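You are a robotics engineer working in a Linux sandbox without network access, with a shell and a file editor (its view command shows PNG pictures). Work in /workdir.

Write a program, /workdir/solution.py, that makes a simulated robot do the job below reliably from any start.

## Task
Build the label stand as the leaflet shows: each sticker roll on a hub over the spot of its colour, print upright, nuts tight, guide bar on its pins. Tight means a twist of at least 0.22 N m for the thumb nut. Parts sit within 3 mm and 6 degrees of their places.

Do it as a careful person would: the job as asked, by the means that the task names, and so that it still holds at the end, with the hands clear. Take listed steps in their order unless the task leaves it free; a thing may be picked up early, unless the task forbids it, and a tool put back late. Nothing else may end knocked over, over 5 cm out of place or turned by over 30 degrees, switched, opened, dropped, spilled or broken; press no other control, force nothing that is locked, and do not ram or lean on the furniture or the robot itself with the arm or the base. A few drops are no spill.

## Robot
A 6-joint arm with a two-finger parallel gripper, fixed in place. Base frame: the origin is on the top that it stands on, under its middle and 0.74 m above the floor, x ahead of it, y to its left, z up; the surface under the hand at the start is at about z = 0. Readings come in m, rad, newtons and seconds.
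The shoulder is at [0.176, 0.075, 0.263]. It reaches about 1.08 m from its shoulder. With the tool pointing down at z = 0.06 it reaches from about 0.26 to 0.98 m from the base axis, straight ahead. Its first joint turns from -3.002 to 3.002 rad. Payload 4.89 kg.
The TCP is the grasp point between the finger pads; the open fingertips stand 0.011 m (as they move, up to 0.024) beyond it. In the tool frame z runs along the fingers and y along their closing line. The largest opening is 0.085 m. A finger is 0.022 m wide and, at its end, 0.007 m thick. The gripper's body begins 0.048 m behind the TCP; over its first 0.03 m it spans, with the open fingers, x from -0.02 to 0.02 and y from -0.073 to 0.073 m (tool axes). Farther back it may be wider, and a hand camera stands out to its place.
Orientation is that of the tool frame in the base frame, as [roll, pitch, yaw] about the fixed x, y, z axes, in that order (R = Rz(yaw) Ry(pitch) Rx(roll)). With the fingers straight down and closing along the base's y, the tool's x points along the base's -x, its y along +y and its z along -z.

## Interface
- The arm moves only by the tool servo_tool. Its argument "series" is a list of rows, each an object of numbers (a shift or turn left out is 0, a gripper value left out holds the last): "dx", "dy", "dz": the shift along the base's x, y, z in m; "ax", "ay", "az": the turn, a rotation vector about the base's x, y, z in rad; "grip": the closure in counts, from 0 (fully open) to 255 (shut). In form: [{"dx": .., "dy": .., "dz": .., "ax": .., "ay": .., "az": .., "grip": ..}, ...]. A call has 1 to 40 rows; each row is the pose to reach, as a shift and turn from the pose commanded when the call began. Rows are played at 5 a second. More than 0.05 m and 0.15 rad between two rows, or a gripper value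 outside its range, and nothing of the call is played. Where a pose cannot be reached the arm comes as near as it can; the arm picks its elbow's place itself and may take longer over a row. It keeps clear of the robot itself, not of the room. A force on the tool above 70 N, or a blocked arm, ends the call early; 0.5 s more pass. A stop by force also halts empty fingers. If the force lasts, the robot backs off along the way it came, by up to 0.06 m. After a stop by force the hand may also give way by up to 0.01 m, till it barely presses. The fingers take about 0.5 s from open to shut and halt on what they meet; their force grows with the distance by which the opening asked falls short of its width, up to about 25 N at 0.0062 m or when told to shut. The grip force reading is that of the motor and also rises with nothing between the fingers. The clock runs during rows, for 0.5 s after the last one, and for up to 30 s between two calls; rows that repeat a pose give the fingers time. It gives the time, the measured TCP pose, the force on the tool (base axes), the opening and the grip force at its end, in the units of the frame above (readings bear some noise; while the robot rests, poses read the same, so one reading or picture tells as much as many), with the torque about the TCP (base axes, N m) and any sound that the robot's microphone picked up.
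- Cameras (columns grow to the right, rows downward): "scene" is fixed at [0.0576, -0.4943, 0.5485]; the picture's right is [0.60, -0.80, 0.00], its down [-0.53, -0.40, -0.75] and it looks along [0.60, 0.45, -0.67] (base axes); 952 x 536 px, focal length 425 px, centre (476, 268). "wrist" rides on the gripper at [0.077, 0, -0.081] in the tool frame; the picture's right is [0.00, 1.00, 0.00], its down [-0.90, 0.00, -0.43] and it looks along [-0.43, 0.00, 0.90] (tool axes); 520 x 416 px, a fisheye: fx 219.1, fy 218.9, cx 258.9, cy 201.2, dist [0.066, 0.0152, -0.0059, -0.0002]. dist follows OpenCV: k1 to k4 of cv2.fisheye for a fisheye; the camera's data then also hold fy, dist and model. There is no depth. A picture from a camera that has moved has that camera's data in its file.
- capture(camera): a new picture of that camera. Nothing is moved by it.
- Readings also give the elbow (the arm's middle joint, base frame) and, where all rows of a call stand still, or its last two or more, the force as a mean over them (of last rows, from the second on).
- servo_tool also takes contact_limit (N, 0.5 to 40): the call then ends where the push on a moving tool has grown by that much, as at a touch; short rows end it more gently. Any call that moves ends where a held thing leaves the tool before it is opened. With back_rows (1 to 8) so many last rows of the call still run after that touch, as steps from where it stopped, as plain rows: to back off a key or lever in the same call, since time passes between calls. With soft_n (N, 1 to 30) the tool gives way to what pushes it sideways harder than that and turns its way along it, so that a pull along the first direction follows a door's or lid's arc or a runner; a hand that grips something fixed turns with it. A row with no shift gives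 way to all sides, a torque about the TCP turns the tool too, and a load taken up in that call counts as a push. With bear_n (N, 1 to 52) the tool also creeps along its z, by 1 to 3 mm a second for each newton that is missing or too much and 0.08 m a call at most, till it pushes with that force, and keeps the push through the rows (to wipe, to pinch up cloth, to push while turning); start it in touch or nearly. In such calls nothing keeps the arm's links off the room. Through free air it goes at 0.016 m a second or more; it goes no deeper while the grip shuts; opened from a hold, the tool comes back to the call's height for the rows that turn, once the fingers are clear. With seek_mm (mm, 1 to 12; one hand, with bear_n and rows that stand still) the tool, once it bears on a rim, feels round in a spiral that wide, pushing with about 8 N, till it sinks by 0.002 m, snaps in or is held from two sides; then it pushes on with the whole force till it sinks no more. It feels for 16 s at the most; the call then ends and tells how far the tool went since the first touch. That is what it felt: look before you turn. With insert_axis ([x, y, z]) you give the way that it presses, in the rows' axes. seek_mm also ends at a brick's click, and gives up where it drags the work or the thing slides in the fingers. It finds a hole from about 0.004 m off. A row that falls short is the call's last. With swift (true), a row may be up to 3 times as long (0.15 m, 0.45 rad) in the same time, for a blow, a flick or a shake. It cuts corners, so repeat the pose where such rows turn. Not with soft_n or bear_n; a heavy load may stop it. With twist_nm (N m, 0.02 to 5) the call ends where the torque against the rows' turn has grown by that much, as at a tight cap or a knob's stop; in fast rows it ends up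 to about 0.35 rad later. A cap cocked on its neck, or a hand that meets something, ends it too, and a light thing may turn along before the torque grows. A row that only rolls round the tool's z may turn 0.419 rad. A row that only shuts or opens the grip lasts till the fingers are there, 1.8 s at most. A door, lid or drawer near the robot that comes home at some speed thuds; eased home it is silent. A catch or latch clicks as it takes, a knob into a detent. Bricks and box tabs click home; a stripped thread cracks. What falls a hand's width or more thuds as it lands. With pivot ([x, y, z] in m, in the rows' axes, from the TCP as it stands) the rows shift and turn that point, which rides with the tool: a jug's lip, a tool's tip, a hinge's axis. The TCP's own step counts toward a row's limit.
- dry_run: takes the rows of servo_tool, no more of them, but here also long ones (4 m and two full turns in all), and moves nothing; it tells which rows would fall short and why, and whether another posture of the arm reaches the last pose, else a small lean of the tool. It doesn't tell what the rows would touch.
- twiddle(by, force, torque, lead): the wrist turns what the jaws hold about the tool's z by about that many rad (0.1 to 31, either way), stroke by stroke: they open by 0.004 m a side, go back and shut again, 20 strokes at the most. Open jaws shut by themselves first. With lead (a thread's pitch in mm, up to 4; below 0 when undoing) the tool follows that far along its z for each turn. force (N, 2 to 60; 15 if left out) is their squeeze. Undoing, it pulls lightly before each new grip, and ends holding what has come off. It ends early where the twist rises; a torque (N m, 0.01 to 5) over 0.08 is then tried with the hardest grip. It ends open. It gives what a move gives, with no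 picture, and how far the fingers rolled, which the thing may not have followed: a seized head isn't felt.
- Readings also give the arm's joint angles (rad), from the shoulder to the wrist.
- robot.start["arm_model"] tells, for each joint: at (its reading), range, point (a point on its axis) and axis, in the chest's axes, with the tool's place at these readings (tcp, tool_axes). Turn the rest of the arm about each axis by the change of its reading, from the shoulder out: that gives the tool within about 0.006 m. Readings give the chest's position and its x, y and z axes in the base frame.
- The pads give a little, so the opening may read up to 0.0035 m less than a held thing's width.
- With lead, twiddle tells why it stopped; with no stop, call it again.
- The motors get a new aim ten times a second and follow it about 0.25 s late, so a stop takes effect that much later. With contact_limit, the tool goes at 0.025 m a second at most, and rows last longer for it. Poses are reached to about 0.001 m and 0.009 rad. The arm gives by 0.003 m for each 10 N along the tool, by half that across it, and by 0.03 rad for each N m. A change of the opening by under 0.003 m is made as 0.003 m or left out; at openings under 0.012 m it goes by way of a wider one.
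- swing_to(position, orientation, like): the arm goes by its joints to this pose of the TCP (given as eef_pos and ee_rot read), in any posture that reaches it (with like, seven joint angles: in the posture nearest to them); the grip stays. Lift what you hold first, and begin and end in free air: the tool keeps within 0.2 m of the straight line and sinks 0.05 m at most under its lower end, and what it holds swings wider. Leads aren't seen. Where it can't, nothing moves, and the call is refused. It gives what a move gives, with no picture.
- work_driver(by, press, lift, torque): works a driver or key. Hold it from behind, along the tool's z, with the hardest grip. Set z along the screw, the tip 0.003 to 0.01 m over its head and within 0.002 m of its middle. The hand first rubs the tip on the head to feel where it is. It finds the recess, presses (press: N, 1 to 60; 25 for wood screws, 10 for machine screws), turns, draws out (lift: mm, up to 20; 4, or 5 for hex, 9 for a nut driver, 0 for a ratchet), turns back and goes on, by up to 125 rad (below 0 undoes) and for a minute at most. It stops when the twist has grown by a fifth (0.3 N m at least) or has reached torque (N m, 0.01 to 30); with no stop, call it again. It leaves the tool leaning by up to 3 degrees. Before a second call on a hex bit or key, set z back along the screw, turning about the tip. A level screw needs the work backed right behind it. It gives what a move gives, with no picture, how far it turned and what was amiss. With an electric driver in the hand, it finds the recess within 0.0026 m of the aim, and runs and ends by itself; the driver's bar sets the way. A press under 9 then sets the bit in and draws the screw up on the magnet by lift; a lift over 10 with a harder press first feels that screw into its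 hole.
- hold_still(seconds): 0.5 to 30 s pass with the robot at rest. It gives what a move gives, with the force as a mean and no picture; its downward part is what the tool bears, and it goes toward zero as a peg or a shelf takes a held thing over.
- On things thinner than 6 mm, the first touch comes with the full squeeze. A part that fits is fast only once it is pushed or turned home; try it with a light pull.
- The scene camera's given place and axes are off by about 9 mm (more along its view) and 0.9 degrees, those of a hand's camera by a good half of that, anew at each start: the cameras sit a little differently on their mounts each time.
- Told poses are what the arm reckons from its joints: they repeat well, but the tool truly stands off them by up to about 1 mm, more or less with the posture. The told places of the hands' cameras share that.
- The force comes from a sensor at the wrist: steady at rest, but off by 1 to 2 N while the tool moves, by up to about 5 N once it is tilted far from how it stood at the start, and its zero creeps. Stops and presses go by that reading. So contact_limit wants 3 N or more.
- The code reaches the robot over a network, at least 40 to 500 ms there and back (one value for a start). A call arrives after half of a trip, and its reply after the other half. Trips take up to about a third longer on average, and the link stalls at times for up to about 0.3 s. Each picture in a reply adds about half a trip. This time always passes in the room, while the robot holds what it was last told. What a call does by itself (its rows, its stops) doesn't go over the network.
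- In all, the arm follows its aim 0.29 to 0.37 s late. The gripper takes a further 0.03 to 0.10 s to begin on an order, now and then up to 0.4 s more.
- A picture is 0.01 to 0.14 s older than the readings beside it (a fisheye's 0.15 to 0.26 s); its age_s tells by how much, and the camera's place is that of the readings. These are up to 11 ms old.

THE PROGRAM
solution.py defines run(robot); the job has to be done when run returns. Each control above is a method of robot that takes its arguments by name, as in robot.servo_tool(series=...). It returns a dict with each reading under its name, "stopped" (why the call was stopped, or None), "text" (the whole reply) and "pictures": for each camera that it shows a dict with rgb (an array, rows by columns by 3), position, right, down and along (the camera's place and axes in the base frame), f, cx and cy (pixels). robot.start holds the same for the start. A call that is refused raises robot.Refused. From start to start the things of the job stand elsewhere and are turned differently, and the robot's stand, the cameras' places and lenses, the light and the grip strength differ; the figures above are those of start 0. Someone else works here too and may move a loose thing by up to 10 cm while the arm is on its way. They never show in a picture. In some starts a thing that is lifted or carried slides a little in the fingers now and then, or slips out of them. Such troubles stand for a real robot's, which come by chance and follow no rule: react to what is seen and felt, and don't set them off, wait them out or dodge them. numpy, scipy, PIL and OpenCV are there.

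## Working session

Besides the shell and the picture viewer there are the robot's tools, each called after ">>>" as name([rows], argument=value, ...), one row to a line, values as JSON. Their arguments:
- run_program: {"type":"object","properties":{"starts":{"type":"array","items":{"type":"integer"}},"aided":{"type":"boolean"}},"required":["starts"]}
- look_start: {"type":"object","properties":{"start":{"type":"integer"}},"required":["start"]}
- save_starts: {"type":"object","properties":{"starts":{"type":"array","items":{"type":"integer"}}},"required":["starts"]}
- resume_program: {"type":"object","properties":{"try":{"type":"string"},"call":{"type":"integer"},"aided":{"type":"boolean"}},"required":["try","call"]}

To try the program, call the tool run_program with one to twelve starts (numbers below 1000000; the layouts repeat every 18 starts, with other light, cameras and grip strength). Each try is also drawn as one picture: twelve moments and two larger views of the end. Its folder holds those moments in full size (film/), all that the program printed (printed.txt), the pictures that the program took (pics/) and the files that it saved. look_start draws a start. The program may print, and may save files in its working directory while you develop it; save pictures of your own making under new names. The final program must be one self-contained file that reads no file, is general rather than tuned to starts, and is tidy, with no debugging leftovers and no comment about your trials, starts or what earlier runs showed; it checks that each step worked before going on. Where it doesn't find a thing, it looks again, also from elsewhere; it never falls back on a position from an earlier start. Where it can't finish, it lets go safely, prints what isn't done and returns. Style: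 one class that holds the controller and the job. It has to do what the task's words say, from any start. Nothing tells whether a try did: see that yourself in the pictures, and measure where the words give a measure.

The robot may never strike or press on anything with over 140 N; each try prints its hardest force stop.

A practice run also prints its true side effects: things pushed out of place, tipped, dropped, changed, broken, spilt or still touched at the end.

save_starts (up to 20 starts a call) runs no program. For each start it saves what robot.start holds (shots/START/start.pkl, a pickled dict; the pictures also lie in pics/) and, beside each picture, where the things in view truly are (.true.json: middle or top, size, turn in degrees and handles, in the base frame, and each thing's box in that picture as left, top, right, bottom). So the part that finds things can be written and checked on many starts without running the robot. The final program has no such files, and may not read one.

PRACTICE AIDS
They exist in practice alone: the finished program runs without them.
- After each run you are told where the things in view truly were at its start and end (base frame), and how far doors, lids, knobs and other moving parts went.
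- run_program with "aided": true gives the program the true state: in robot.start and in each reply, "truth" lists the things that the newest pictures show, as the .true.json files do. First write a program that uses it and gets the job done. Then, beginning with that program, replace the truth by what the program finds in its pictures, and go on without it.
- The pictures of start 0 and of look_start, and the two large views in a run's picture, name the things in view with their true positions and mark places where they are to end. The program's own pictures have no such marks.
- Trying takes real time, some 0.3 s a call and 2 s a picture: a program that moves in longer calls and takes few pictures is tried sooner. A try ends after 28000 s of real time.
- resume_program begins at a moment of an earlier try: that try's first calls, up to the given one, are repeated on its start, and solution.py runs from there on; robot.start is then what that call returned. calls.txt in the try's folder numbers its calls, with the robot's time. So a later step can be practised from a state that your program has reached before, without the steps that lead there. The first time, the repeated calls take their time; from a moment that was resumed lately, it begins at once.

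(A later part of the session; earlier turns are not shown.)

```bash
cd /workdir && ls && wc -l src/*.py && cat src/a_head.py src/b_geom.py
```

```text
__pycache__
build.sh
dev
mont.py
pics
runs
shots
solution.py
src
start0
view
   48 src/a_head.py
  166 src/b_geom.py
   94 src/c_stand.py
  145 src/d_parts.py
   77 src/e_map.py
  498 src/z_job.py
 1028 total
"""Builds the label stand: three hubs, three sticker rolls, three thumb nuts, then the guide bar.

Lengths are in metres and angles in radians. A place is an array [x, y, z, yaw].
"""
from itertools import combinations, permutations, product
from types import SimpleNamespace

import cv2
import numpy as np
from scipy.ndimage import gaussian_filter1d
from scipy.optimize import least_squares
from scipy.spatial.transform import Rotation

# The stand's frame lies on the table under the middle stud: x along the studs, y towards the pins.
PLATE_TOP = 0.013
PLATE_HALF_LENGTH = 0.128
PLATE_BACK, PLATE_FRONT = -0.040, 0.068
SPOT_RADIUS = 0.036
STUD_PITCH = 0.085
STUD_TOP = 0.073
PIN_X, PIN_Y, PIN_SHOULDER, PIN_TOP = 0.112, 0.054, 0.027, 0.048
BAR_HALF_LENGTH = 0.124
HUES = {"red": 0.0, "yellow": 48.0, "green": 135.0}

# A part's frame lies in the middle of its underside. Round parts are stacks of (radius, bottom, top).
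# The fingertips reach down to tips; on the stand the bore meets its peg at entry, and the part rests at rest.
HUB = SimpleNamespace(name="hub", stack=[(0.029, 0.0, 0.004), (0.0118, 0.004, 0.046)], bore=0.0047, radius=0.029,
                      height=0.046, width=0.0236, tips=0.012, entry=STUD_TOP, rest=PLATE_TOP)
ROLL = SimpleNamespace(name="roll", stack=[(0.027, 0.0, 0.040)], bore=0.0127, radius=0.027,
                       height=0.040, width=0.054, tips=0.012, entry=0.059, rest=0.017)
NUT = SimpleNamespace(name="nut", stack=[(0.0189, 0.0, 0.018)], bore=0.0042, radius=0.019,
                      height=0.018, width=0.038, tips=0.0035, entry=STUD_TOP, rest=0.066)
BAR = SimpleNamespace(name="guide bar", stack=[], bore=0.0046, radius=0.009,
                      height=0.018, width=0.018, tips=0.006, entry=PIN_TOP, rest=PIN_SHOULDER)
NUT_SEAT = 0.059
NUT_PITCH_MM = 1.25
NUT_TORQUE = 0.34

FULL_OPENING = 0.0853
HOVER_Z = 0.135
SURVEY_Z = 0.31
MAP_CELL = 0.004
TALL = 0.28

UP = np.array([0.0, 0.0, 1.0])
TOOL_DOWN = np.diag([-1.0, 1.0, -1.0])


# ---------------------------------------------------------------- geometry

def unit(v):
    return v / (np.linalg.norm(v, axis=-1, keepdims=True) + 1e-12)


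def wrap(angle, period=2 * np.pi):
    return (angle + period / 2) % period - period / 2


def turn(vector):
    return Rotation.from_rotvec(vector).as_matrix()


def turn_between(start, end):
    return Rotation.from_matrix(end @ start.T).as_rotvec()


def tool_axes(yaw, tilt=0.0, lean=0.0):
    """The tool's axes; a positive tilt swings the camera up over the fingers."""
    return Rotation.from_euler("ZYX", [yaw, tilt, lean]).as_matrix() @ TOOL_DOWN


def tool_angles(axes):
    return Rotation.from_matrix(axes @ TOOL_DOWN).as_euler("ZYX")


def placed(points, place):
    return np.asarray(points, float) @ turn(UP * place[3]).T + place[:3]


def circle(radius, z, x=0.0, count=48):
    """An outline: pairs of close points, which give a point of an edge and its direction."""
    angle = np.linspace(0, 2 * np.pi, count, endpoint=False)[:, None] + [0.0, 0.01]
    return np.stack([x + radius * np.cos(angle), radius * np.sin(angle), np.full_like(angle, z)], -1)


def line(start, end, count=24):
    share = np.linspace(0.05, 0.95, count)[:, None, None] + np.array([[0.0], [0.005]])
    return np.array(start) + share * (np.array(end) - np.array(start))


def rectangle(half_length, back, front, z, counts):
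    corners = [[-half_length, back, z], [half_length, back, z], [half_length, front, z], [-half_length, front, z]]
    return np.concatenate([line(corners[k], corners[(k + 1) % 4], counts[k % 2]) for k in range(4)])


# ---------------------------------------------------------------- pictures

def make_view(picture):
    rgb = np.asarray(picture["rgb"], np.float32)
    axes = Rotation.from_matrix(np.column_stack([picture[k] for k in ("right", "down", "along")])).as_matrix()
    return SimpleNamespace(
        rgb=rgb, smooth=cv2.GaussianBlur(rgb, (0, 0), 0.7), clear=np.ones(rgb.shape[:2], np.float32),
        position=np.array(picture["position"], float), axes=axes,
        focal=np.array([picture["f"], picture.get("fy", picture["f"])]), centre=np.array([picture["cx"], picture["cy"]]),
        fisheye=np.array(picture["dist"]) if picture.get("model") == "fisheye" else None)


def remounted(view, mount):
    """The view with its camera shifted and turned on its mount."""
    moved = {"position": view.position + view.axes @ mount[:3], "axes": view.axes @ turn(mount[3:])}
    return SimpleNamespace(**{**vars(view), **moved})


def project(view, points):
    ray = (points - view.position) @ view.axes
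    off_axis = np.hypot(ray[..., 0], ray[..., 1]) + 1e-12
    angle = np.minimum(np.arctan2(off_axis, ray[..., 2]), 1.5)
    if view.fisheye is None:
        radius = np.tan(angle)
    else:
        radius = angle * np.polyval([*view.fisheye[::-1], 1.0], angle ** 2)
    return ray[..., :2] * (radius / off_axis)[..., None] * view.focal + view.centre


def sample(image, pixels):
    """The image's values at a list or a grid of pixels; zero outside of it."""
    grid = np.ascontiguousarray(pixels if pixels.ndim == 3 else pixels[None], np.float32)
    values = cv2.remap(image, grid, None, cv2.INTER_LINEAR)
    return values if pixels.ndim == 3 else values[0]


def level_grid(middle, reach, cell):
    steps = np.arange(-round(reach / cell), round(reach / cell) + 1) * cell
    x, y = np.meshgrid(middle[0] + steps, middle[1] + steps)
    return np.stack([x, y, np.full_like(x, middle[2])], -1)


def from_above(view, grid):
    """The picture laid onto a level grid, and the cells that it shows."""
    pixels = project(view, grid)
    return sample(view.rgb, pixels), sample(view.clear, pixels) > 0.99


def ring_mean(image, inner, outer, cell):
    size = int(outer / cell) + 1
    radius = np.hypot(*np.mgrid[-size:size + 1, -size:size + 1]) * cell
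    kernel = ((radius >= inner) & (radius <= outer)).astype(np.float32)
    return cv2.filter2D(image.astype(np.float32), -1, kernel / kernel.sum())


def peaks(score, floor, gap, count):
    """Cells of the highest maxima, at least gap cells apart."""
    score = score.astype(np.float32)
    found = []
    while len(found) < count:
        _, best, _, (column, row) = cv2.minMaxLoc(score)
        if best < floor:
            break
        found.append((row, column))
        cv2.circle(score, (column, row), int(gap), floor - 1.0, -1)
    return found


def coloured(rgb, colour):
    hsv = cv2.cvtColor(np.asarray(rgb, np.float32).reshape(1, -1, 3), cv2.COLOR_RGB2HSV).reshape(np.shape(rgb))
    spread, vivid = {"red": (20, 0.45), "yellow": (16, 0.52), "green": (40, 0.33)}[colour]
    return (np.abs(wrap(hsv[..., 0] - HUES[colour], 360)) < spread) & (hsv[..., 1] > vivid) & (hsv[..., 2] > 35)


def find_edges(view, outline, span):
    """The strongest edge within span pixels across each point of an outline."""
    ends = project(view, outline)
    normal = unit(ends[:, 1] - ends[:, 0])[:, ::-1] * [1, -1]
    offsets = np.arange(-span - 2, span + 2.01, 0.25)
    pixels = ends[:, :1] + normal[:, None] * offsets[:, None]
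    slope = 4 * np.linalg.norm(gaussian_filter1d(sample(view.rgb, pixels), 2.5, axis=1, order=1), axis=-1)
    best = 8 + slope[:, 8:-8].argmax(1)
    before, peak, after = (slope[np.arange(len(best)), best + k] for k in (-1, 0, 1))
    offset = offsets[best] + 0.125 * np.clip((before - after) / (before - 2 * peak + after - 1e-9), -1, 1)
    seen = sample(view.clear, pixels).min(1) > 0.99
    sharp = seen & (peak >= before) & (peak >= after)
    return SimpleNamespace(pixel=ends[:, 0] + normal * offset[:, None], normal=normal, offset=offset, seen=seen,
                           weight=sharp * np.clip(peak / 8.0, 0.0, 1.0))


def fit_outlines(model, guess, spread, spans):
    """Fits the numbers for which model(numbers), a list of (view, outline), lies on the pictures' edges.

    spread tells how far each number may lie from its guess.
    """
    guess, spread = np.array(guess, float), np.array(spread, float)
    change = np.zeros(len(guess))
    for span in spans:
        edges = [find_edges(view, outline, span) for view, outline in model(guess + change * spread)]

        def misfit(trial, edges=edges, scale=span / 5):
            miss = np.concatenate([((project(view, outline[:, 0]) - edge.pixel) * edge.normal).sum(1)
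                                   for (view, outline), edge in zip(model(guess + trial * spread), edges)])
            robust = scale * np.sign(miss) * np.sqrt(np.log1p((miss / scale) ** 2))
            return np.r_[robust * np.concatenate([edge.weight for edge in edges]), 0.5 * trial]

        change = least_squares(misfit, change, method="lm", max_nfev=12 * (len(guess) + 1)).x
    return guess + change * spread


def edge_support(view, outline):
    """The share of an outline's visible points that lie on an edge of their direction, and the visible share."""
    edge = find_edges(view, outline, 1.25)
    across, along = (np.linalg.norm(sample(view.smooth, edge.pixel + step) - sample(view.smooth, edge.pixel - step), axis=1)
                     for step in (edge.normal, edge.normal[:, ::-1] * [1, -1]))
    hits = (edge.weight > 0.15) & (across > 2.5 * along)
    return hits.sum() / max(edge.seen.sum(), 1), edge.seen.mean()
```

```bash
cd /workdir && cat src/c_stand.py src/d_parts.py
```

```text
# ---------------------------------------------------------------- finding the stand

def stud_points(z):
    return np.array([[k * STUD_PITCH, 0.0, z] for k in (-1, 0, 1)])


def spot_outline():
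    return np.concatenate([circle(SPOT_RADIUS, PLATE_TOP, k * STUD_PITCH, 60) for k in (-1, 0, 1)])


def find_bare_stand(view, middle, reach, cell=0.003):
    """Looks for three coloured spots in a row on a dark plate; gives its place and their colours, or None."""
    grid = level_grid([middle[0], middle[1], PLATE_TOP], reach, cell)
    rgb, _ = from_above(view, grid)
    spots = {}
    for colour in HUES:
        mask = coloured(rgb, colour)
        score = ring_mean(mask, 0.0, 0.033, cell) - ring_mean(mask, 0.040, 0.048, cell)
        spots[colour] = [(grid[at], score[at]) for at in peaks(score, 0.5, 0.04 / cell, 6)]
    best, best_score = None, 0.0
    for colours in permutations(HUES):
        for row in product(*(spots[colour] for colour in colours)):
            points = np.array([point for point, _ in row])
            along = points[2] - points[0]
            place = np.r_[points.mean(0)[:2], 0.0, np.arctan2(along[1], along[0])]
            miss = np.abs(placed(stud_points(PLATE_TOP), place) - points).max()
            if miss > 0.009:
                continue
            front, behind = (np.median(sample(view.rgb, project(view, placed(
                line([-0.1, y, PLATE_TOP], [0.1, y, PLATE_TOP])[:, 0], place)))) for y in (0.055, -0.064))
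            score = sum(value for _, value in row) - 50 * miss
            if front < 0.85 * behind and score > best_score:
                best, best_score = SimpleNamespace(place=place, colours=colours, pixels=project(view, points)), score
    return best


def calibrate(views, sightings):
    """The stand's place and the wrist camera's seat on its mount, from several views of the spots."""
    spread = np.array([0.03, 0.03, 0.003, 0.1] + [0.005] * 3 + [0.012] * 3)
    guess = np.r_[sightings[0].place, np.zeros(6)]

    def misfit(change):
        numbers = guess + change * spread
        spots = placed(stud_points(PLATE_TOP), numbers[:4])
        return np.concatenate([(project(remounted(view, numbers[4:]), spots) - sighting.pixels).ravel()
                               for view, sighting in zip(views, sightings)] + [change])

    def model(numbers):
        outline = placed(spot_outline(), numbers[:4])
        return [(remounted(view, numbers[4:]), outline) for view in views]

    rough = guess + spread * least_squares(misfit, np.zeros(10), loss="soft_l1").x
    numbers = fit_outlines(model, rough, spread, (5, 3, 2, 1.5))
    support = np.median([edge_support(view, outline)[0] for view, outline in model(numbers)])
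    return numbers[:4], numbers[4:], support


def stand_outline():
    return np.concatenate([spot_outline(), rectangle(PLATE_HALF_LENGTH, PLATE_BACK, PLATE_FRONT, PLATE_TOP, (48, 24))])


def track_stand(view, place, parts, spans=(5, 2.5, 1.5)):
    """The stand's place near a known one, and how well the edges that the parts leave in view bear it out."""
    outline = stand_outline()
    for part in parts:
        if part.kind is not BAR:
            points, eye = ((p - part.origin) @ part.axes for p in (placed(outline[:, 0], place), view.position))
            grown = [(radius + 0.003, low, high + 0.003) for radius, low, high in part.kind.stack]
            outline = outline[~hidden_by_stack(points, eye, grown)]
    place = fit_outlines(lambda trial: [(view, placed(outline, trial))], place, [0.002, 0.002, 0.0, 0.01], spans)
    support, seen = edge_support(view, placed(outline, place))
    return place, support * (seen * len(outline) > 60)


def find_moved_stand(view, place, colours, cell=0.003):
    """Rough places near the old one where the stand's outline and the rims of its spots show."""
    grid = level_grid(place[:3] + UP * PLATE_TOP, 0.3, cell)
    rgb, shown = from_above(view, grid)
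    edges = np.clip(np.hypot(*np.gradient(np.log(cv2.GaussianBlur(rgb.max(2), (0, 0), 1.0) + 8))), 0, 0.1) * 10 * shown
    rims = [ring_mean(coloured(rgb, colour), 0.030, SPOT_RADIUS, cell) for colour in colours]
    found = []
    for yaw in place[3] + np.arange(-0.8, 0.8, 0.04):
        def summed(image, points, yaw=yaw):
            kernel = np.zeros((105, 105), np.float32)
            columns, rows = np.round(placed(points, np.array([0, 0, 0, yaw]))[:, :2] / cell + 52).astype(int).T
            kernel[rows, columns] = 1.0
            return cv2.filter2D(image.astype(np.float32), -1, kernel / kernel.sum())

        score = summed(edges, stand_outline()[:, 0])
        score += sum(summed(rim, stud[None]) for rim, stud in zip(rims, stud_points(0.0))) / 3
        found += [(score[at], np.r_[grid[at][:2], place[2], yaw]) for at in peaks(score, 0.5, 1, 1)]
    return [guess for _, guess in sorted(found, key=lambda item: -item[0])[:4]]


# ---------------------------------------------------------------- finding the parts

def new_part(kind, origin, axes=np.eye(3), colour=None):
    return SimpleNamespace(kind=kind, origin=np.array(origin, float), axes=axes, colour=colour, support=0.0)


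def hidden_by_stack(points, eye, stack):
    along = unit(eye - points)[:, None] * np.arange(0.001, 0.14, 0.001)[:, None] + points[:, None]
    radius = np.hypot(along[..., 0], along[..., 1])
    return np.any([((radius < r - 0.0002) & (along[..., 2] > low + 0.0002) & (along[..., 2] < high - 0.0002)).any(1)
                   for r, low, high in stack], axis=0)


def part_outline(part, view):
    """The part's edges that this view can see, in the part's own frame."""
    kind = part.kind
    if kind is BAR:
        return np.concatenate([rectangle(BAR_HALF_LENGTH, -kind.radius, kind.radius, kind.height, (36, 6))]
                              + [circle(kind.bore, kind.height, x, 20) for x in (-PIN_X, PIN_X)])
    eye = (view.position - part.origin) @ part.axes
    pieces = [circle(kind.bore, z, count=24) for z, faces in ((0.0, eye[2] < 0), (kind.height, eye[2] > kind.height))
              if faces]
    for radius, low, high in kind.stack:
        if high - low < 0.01:
            pieces.append(circle(radius, high if eye[2] > 0 else low))
            continue
        pieces += [circle(radius, z) for z in (low, high) if z in (0.0, kind.height)]
        distance = np.hypot(*eye[:2])
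        if distance > 2 * radius:
            for side in (-1, 1):
                angle = np.arctan2(eye[1], eye[0]) + side * np.arccos(radius / distance)
                x, y = radius * np.cos(angle), radius * np.sin(angle)
                pieces.append(line([x, y, low], [x, y, high], round(250 * (high - low))))
    outline = np.concatenate(pieces)
    return outline[~hidden_by_stack(outline[:, 0], eye, kind.stack)]


def fit_part(views, part, spread, spans, frame=np.eye(3)):
    """The part moved onto its edges; spread limits its shifts along the frame's axes and its turns about them."""
    outlines = [part_outline(part, view) for view in views]
    top = UP * part.kind.height

    def moved(numbers):
        axes = turn(frame @ numbers[3:]) @ part.axes
        return new_part(part.kind, part.origin + frame @ numbers[:3] + (part.axes - axes) @ top, axes, part.colour)

    def model(numbers):
        trial = moved(numbers)
        return [(view, outline @ trial.axes.T + trial.origin) for view, outline in zip(views, outlines)]

    numbers = fit_outlines(model, np.zeros(6), spread, spans)
    fitted = moved(numbers)
    fitted.support, fitted.seen = np.mean([edge_support(view, outline) for view, outline in model(numbers)], axis=0)
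    return fitted


def ring_colours(view, part, radius, z, x=0.0):
    return sample(view.rgb, project(view, circle(radius, z, x)[:, 0] @ part.axes.T + part.origin))


def dark_bores(view, middle, reach, z, cell=0.001):
    """Points at height z where a small dark hole lies in a face that is lighter all round."""
    grid = level_grid([middle[0], middle[1], z], reach, cell)
    rgb, shown = from_above(view, grid)
    grey = cv2.GaussianBlur(rgb.mean(2), (0, 0), 0.0012 / cell)
    radius = np.hypot(*np.mgrid[-9:10, -9:10]) * cell
    darkest_around = cv2.erode(grey, (np.abs(radius - 0.007) < 0.0005).astype(np.uint8))
    score = (darkest_around - grey) / (darkest_around + 20) * shown
    return [grid[at] for at in peaks(score, 0.1, 0.01 / cell, 40)]


def guess_parts(view, kind, middle, reach, floor):
    """Places where an upright part of this kind may stand on a level floor."""
    top = floor + kind.height
    if kind is HUB:
        return [new_part(HUB, point - UP * HUB.height) for point in dark_bores(view, middle, reach, top)]
    if kind is BAR:
        return [new_part(BAR, (a + b) / 2 - UP * BAR.height, turn(UP * np.arctan2(b[1] - a[1], b[0] - a[0])))
                for a, b in combinations(dark_bores(view, middle, reach + PIN_X, top), 2)
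                if abs(np.linalg.norm(a - b) - 2 * PIN_X) < 0.006]
    cell = 0.002
    grid = level_grid([middle[0], middle[1], top if kind is ROLL else (floor + top) / 2], reach, cell)
    rgb, shown = from_above(view, grid)
    if kind is NUT:
        grey = rgb.max(2)
        scores = {None: 1.1 - ring_mean(grey, 0.0, 0.018, cell) / (ring_mean(grey, 0.022, 0.028, cell) + 1)}
    else:
        masks = {colour: coloured(rgb, colour) for colour in HUES}
        grey = rgb.max(2)
        hole = np.clip(1.3 - ring_mean(grey, 0.0, 0.011, cell) / (ring_mean(grey, 0.015, 0.025, cell) + 1), 0, 1)
        scores = {colour: ring_mean(mask, 0.015, 0.026, cell) * hole for colour, mask in masks.items()}
    return [new_part(kind, [*grid[at][:2], floor], colour=colour)
            for colour, score in scores.items() for at in peaks(score * shown, 0.45, 0.03 / cell, 14)]


def looks_right(view, part):
    """Whether the part's faces have the shades of its kind."""
    kind = part.kind
    if kind is BAR:
        return all(np.median(ring_colours(view, part, 0.002, kind.height, x))
                   < 0.85 * np.median(ring_colours(view, part, 0.007, kind.height, x)) for x in (-PIN_X, PIN_X))
    if kind is ROLL:
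        face = ring_colours(view, part, 0.020, kind.height)
        return coloured(face, part.colour).mean() > 0.75
    around = np.median(ring_colours(view, part, kind.radius + 0.015, 0.0).max(1))
    if kind is NUT:
        face = np.concatenate([ring_colours(view, part, radius, kind.height) for radius in (0.008, 0.014)]).max(1)
        return np.percentile(face, 95) < 0.7 * around and np.ptp(np.percentile(face, [5, 95])) < 0.25 * around
    face = np.concatenate([ring_colours(view, part, 0.0085, kind.height), ring_colours(view, part, 0.022, 0.004)])
    return np.percentile(face.min(1), 10) > 0.5 * around and np.median(np.ptp(face, axis=1) / (face.max(1) + 1)) < 0.25


def find_parts(view, kind, middle, reach, floor):
    """The upright parts of a kind that the view shows around a point, the clearest first."""
    spread = [0.005, 0.005, 0.0, 0.0, 0.0, 0.03 if kind is BAR else 0.0]
    fitted = [fit_part([view], guess, spread, (4, 2, 1.5))
              for guess in guess_parts(view, kind, middle, reach, floor) if looks_right(view, guess)]
    return sorted((part for part in fitted if part.seen > 0.6 and part.support > 0.55 and looks_right(view, part)),
                  key=lambda part: -part.support)


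def find_held(view, part, tool):
    """The held part near where it was: between the pads it can slide, and turn about their closing line."""
    twist = 0.01 * (part.kind is BAR)
    firm = fit_part([view], part, [0.0003, 0.0003, 0.0, 0.0, 0.0, twist], (2, 1.5), tool)
    free = [0.003, 0.0003, 0.003, 0.003, 0.1, twist]
    best = fit_part([view], fit_part([view], part, free, (8, 5, 3), tool), free, (2, 1.5), tool)
    if max(firm.support, best.support) < 0.7:
        for x, z, angle in product((-0.007, 0.0, 0.007), (0.0, 0.007), (-0.25, 0.0, 0.25)):
            guess = new_part(part.kind, part.origin + tool @ [x, 0, z], turn(tool[:, 1] * angle) @ part.axes, part.colour)
            trial = fit_part([view], fit_part([view], guess, free, (8, 5, 3), tool), free, (2, 1.5), tool)
            best = max(best, trial, key=lambda fitted: fitted.support)
    if firm.support > best.support - 0.05:
        best = firm
    return best if best.support > 0.5 else None


def unobstructed(views):
    """The wrist picture's pixels that the open hand doesn't cover: the hand is dark in every view."""
    greys = [cv2.GaussianBlur(view.rgb.max(2), (0, 0), 1.0) for view in views]
    hand = (np.max([grey / np.percentile(grey, 80) for grey in greys], axis=0) < 0.55).astype(np.uint8)
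    hand = cv2.morphologyEx(hand, cv2.MORPH_CLOSE, np.ones((9, 9), np.uint8))
    return 1.0 - cv2.dilate(hand, np.ones((5, 5), np.uint8)).astype(np.float32)
```

```bash
cd /workdir && cat src/e_map.py dev/trace.py build.sh mont.py
```

```text
# ---------------------------------------------------------------- room for the hand

def bare_table(view, grid, sure):
    """The grid's cells that look like the table does at most of the sure cells, and the cells in view."""
    rgb, shown = from_above(view, grid)
    if (sure & shown).sum() < 500:
        return np.zeros((2, *shown.shape), bool)
    shade = np.log(cv2.GaussianBlur(rgb, (0, 0), 0.7) + 8)
    shade -= np.median(shade[sure & shown], axis=0)
    light = shade.mean(2)
    tint = np.linalg.norm(shade - light[..., None], axis=2)
    rough = np.hypot(*np.gradient(light))
    plain = (tint < 0.035 + 0.03 * np.abs(light)) & (light > -0.8) & (rough < 0.06)
    sunlit = (light > 0.1) & ((shade[..., 0] > shade[..., 2] - 0.02) | (rgb[..., 0] > 240))
    return shown & (plain | sunlit), shown


def clutter_heights(views, grid, place, known):
    """A height for whatever else takes up the table: wide things count as tall, narrow ones as low."""
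    x, y, _ = np.moveaxis((grid - place[:3]) @ turn(UP * place[3]), -1, 0)
    sure = (np.abs(x) < 0.25) & (np.abs(y - 0.05) < 0.17) & ~known
    bare, shown = np.sum([bare_table(view, grid, sure) for view in views], axis=0)

    def wider_than(mask, width):
        disc = cv2.getStructuringElement(cv2.MORPH_ELLIPSE, (round(width / MAP_CELL) | 1,) * 2)
        return cv2.morphologyEx(mask.astype(np.uint8), cv2.MORPH_OPEN, disc)

    taken = wider_than((bare < 0.5 * shown + 0.01) & (distance_to(known) > 0.01), 0.012) > 0
    return np.where(distance_to(wider_than(taken, 0.15) > 0) < 0.035, TALL, 0.03) * taken


def distance_to(mask):
    """Each cell's distance from the mask; negative inside of it."""
    outside, inside = (cv2.distanceTransform(m.astype(np.uint8), cv2.DIST_L2, 5) for m in (~mask, mask))
    return np.clip((outside - inside) * MAP_CELL, -1.0, 1.0)


def part_heights(part, grid):
    """The height that a part takes up over each cell."""
    kind = part.kind
    if kind is BAR:
        pieces = [([-PIN_X, 0, kind.radius], [PIN_X, 0, kind.radius], 0.012)]
    else:
        pieces = [(UP * low, UP * high, radius) for radius, low, high in kind.stack]
    heights = np.zeros(grid.shape[:2])
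    for start, end, radius in pieces:
        start, end = np.array([start, end]) @ part.axes.T + part.origin
        offset, along = (grid - start)[..., :2], (end - start)[:2]
        share = np.clip(offset @ along / (along @ along + 1e-9), 0, 1)
        top = max(start[2], end[2]) + radius * np.hypot(*unit(end - start)[:2])
        heights = np.maximum(heights, top * (np.linalg.norm(offset - share[..., None] * along, axis=-1) < radius))
    return heights


def fingertip_reach(opening):
    """How far the fingertips stand beyond the TCP: they swing on links of 57 mm."""
    return np.sqrt(0.057 ** 2 - (opening / 2 - 0.006) ** 2) - 0.033


def hand_balls(opening):
    """The hand as balls (x, y, z, radius) in the tool's frame: fingertips, linkages, camera and wrist."""
    half, tip = opening / 2, fingertip_reach(opening)
    fingers = [[(x * 0.007, y * (half + 0.004), tip - 0.004, 0.005), (x * 0.006, y * (half + 0.016), -0.028, 0.014),
                (0.0, y * 0.055, -0.062, 0.022)] for x, y in product((-1, 1), repeat=2)]
    return np.concatenate(fingers + [[(0.085, 0, -0.095, 0.035), (-0.055, 0, -0.14, 0.035), (0, 0, -0.11, 0.045),
                                      (0, 0, -0.2, 0.05)]])


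def grip_point(kind, origin, axes):
    """Where the TCP has to be to take an upright part with the tool's axes so."""
    tips = origin[2] + kind.tips
    middle = np.r_[origin[:2], (tips + origin[2] + kind.height) / 2]
    height = tips - fingertip_reach(kind.width) * axes[2, 2] + 0.011 * abs(axes[2, 0])
    towards_camera = 0.008 * unit(axes[:, 0] * [1, 1, 0]) * (kind is BAR)
    return middle + axes[:, 2] * (height - middle[2]) / axes[2, 2] + towards_camera




# ======================= development harness (not part of the final program)
import pickle as _pk, traceback as _tb, functools as _ft
np.set_printoptions(suppress=True, linewidth=200)
_LOG=[];_PICS=[]
_NAMES={'hub':'roll hub','roll':'sticker roll','nut':'thumb nut','guide bar':'guide bar'}
def _log(*a): _LOG.append(' '.join(map(str,a)))
class _Proxy:
    def __init__(s,r): s._r=r; s.start=r.start; s.Refused=r.Refused; s.n=0; s.job=None; s.truth=None
    def __getattr__(s,name):
        f=getattr(s._r,name)
        def call(**kw):
            r=f(**kw); s.n+=1
            if name=='capture':
                s.truth=r.get('truth'); _log(f'  #{s.n} capture pic{len(_PICS)}')
                j=s.job;p=dict(r['pictures'][kw['camera']]);p.update(n=s.n,truth=s.truth,reading={k:j.reading[k] for k in('eef_pos','ee_rot','opening')},mount=j.mount,place=j.place,held=j.held and (j.held.kind.name,j.held.origin,j.held.axes,j.held.colour));_PICS.append(p)
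            else:
                ex={k:v for k,v in r.items() if k not in ('text','clock','eef_pos','ee_rot','ft_force','torque','opening','grasp_force','elbow','chest position','chest axes','truth','pictures',"joints allow a turn about the tool's z of",'joint angles','mean force','stopped') and not k.startswith('stopped')}
                _log(f'  #{s.n} t{r["clock"]}',name[:5],{k:v for k,v in kw.items() if k!='series'} or '',(np.array(r['eef_pos'])*1000).round(1),np.degrees(tool_angles(Rotation.from_euler('xyz',r['ee_rot']).as_matrix())).round(1),'F',r['ft_force'],'op',r['opening'],(r['stopped'] or '')[:70],ex or '')
            return r
        return call
def _desc(p): return f'{p.kind.name} {p.colour or ""} o{(p.origin*1000).round(1)} z{p.axes[:,2].round(3)} s{p.support:.2f}'
def _fmt(a):
    if isinstance(a,SimpleNamespace): return _desc(a) if hasattr(a,'kind') else getattr(a,'name','')
    if isinstance(a,np.ndarray): return str(np.degrees(tool_angles(a)).round(1)) if a.shape==(3,3) else str(a.round(4))
    if isinstance(a,(list,tuple)): return '['+', '.join(map(_fmt,a))+']'
    return str(a)
def _wrap(name,after=None):
    f=getattr(LabelStandBuilder,name,None)
    if f is None: return
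    def g(self,*a,**k):
        if not after: _log('>',name,*map(_fmt,a))
        try: r=f(self,*a,**k)
        except RuntimeError as e: _log('!!',name,e); raise
        if after: _log('=',name,_fmt(r),after(self))
        return r
    setattr(LabelStandBuilder,name,g)
def _held(j):
    p=j.in_hand();c=p.origin+p.axes[:,2]*p.kind.height/2
    T=[t for t in (j.robot.truth or []) if t['name']==_NAMES[p.kind.name]]
    t=min(T,key=lambda t:np.linalg.norm(t['centre']-c)) if T else None
    return _desc(j.held)+f' tilt{np.degrees(np.arccos(min(1,p.axes[2,2]))):.1f}'+(f' TRUE d{((c-t["centre"])*1000).round(1)} tilt{t["tilt"]}' if t else '')
for _n in ('fit','fetch','grip','carry_over','line_up','slide_on','tighten','press_bar_home','survey','set_down','stand_up','recover','rescue'): _wrap(_n)
_wrap('measure_held',_held);_wrap('follow_stand',lambda j:f'{(j.place[:3]*1000).round(2)} {np.degrees(j.place[3]):.2f}');_wrap('height_on_stand',lambda j:'')
_wrap('take_stock',lambda j:'\n    '+'\n    '.join(map(_desc,j.loose)))
def run(robot):
    px=_Proxy(robot);job=px.job=LabelStandBuilder(px)
    try: job.build()
    except Exception: print(_tb.format_exc()[-600:])
    finally:
        open('log.txt','w').write('\n'.join(_LOG)+'\n')
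        _pk.dump(dict(pics=_PICS,open_view=job.open_view,clutter=job.clutter,grid=job.grid),open('data.pkl','wb'))
#!/bin/bash
# build.sh [extra dev files]: concatenates src/*.py (+ extras) into solution.py
cd /workdir; cat src/*.py "$@" > solution.py; python3 -m py_compile solution.py && echo built
import cv2,sys,numpy as np
def mont(files,out,cols=2,scale=1.0,crop=None):
    ims=[]
    for f in files:
        im=cv2.imread(f) if isinstance(f,str) else f
        if crop: im=im[crop[1]:crop[3],crop[0]:crop[2]]
        if scale!=1: im=cv2.resize(im,None,fx=scale,fy=scale,interpolation=cv2.INTER_CUBIC if scale>1 else cv2.INTER_AREA)
        ims.append(im)
    h=max(i.shape[0] for i in ims);w=max(i.shape[1] for i in ims)
    rows=(len(ims)+cols-1)//cols
    M=np.zeros((rows*h,cols*w,3),np.uint8)
    for k,i in enumerate(ims):
        M[k//cols*h:k//cols*h+i.shape[0],k%cols*w:k%cols*w+i.shape[1]]=i
    cv2.imwrite(out,M)
if __name__=='__main__':
    mont(sys.argv[4:],sys.argv[1],int(sys.argv[2]),float(sys.argv[3]))
```

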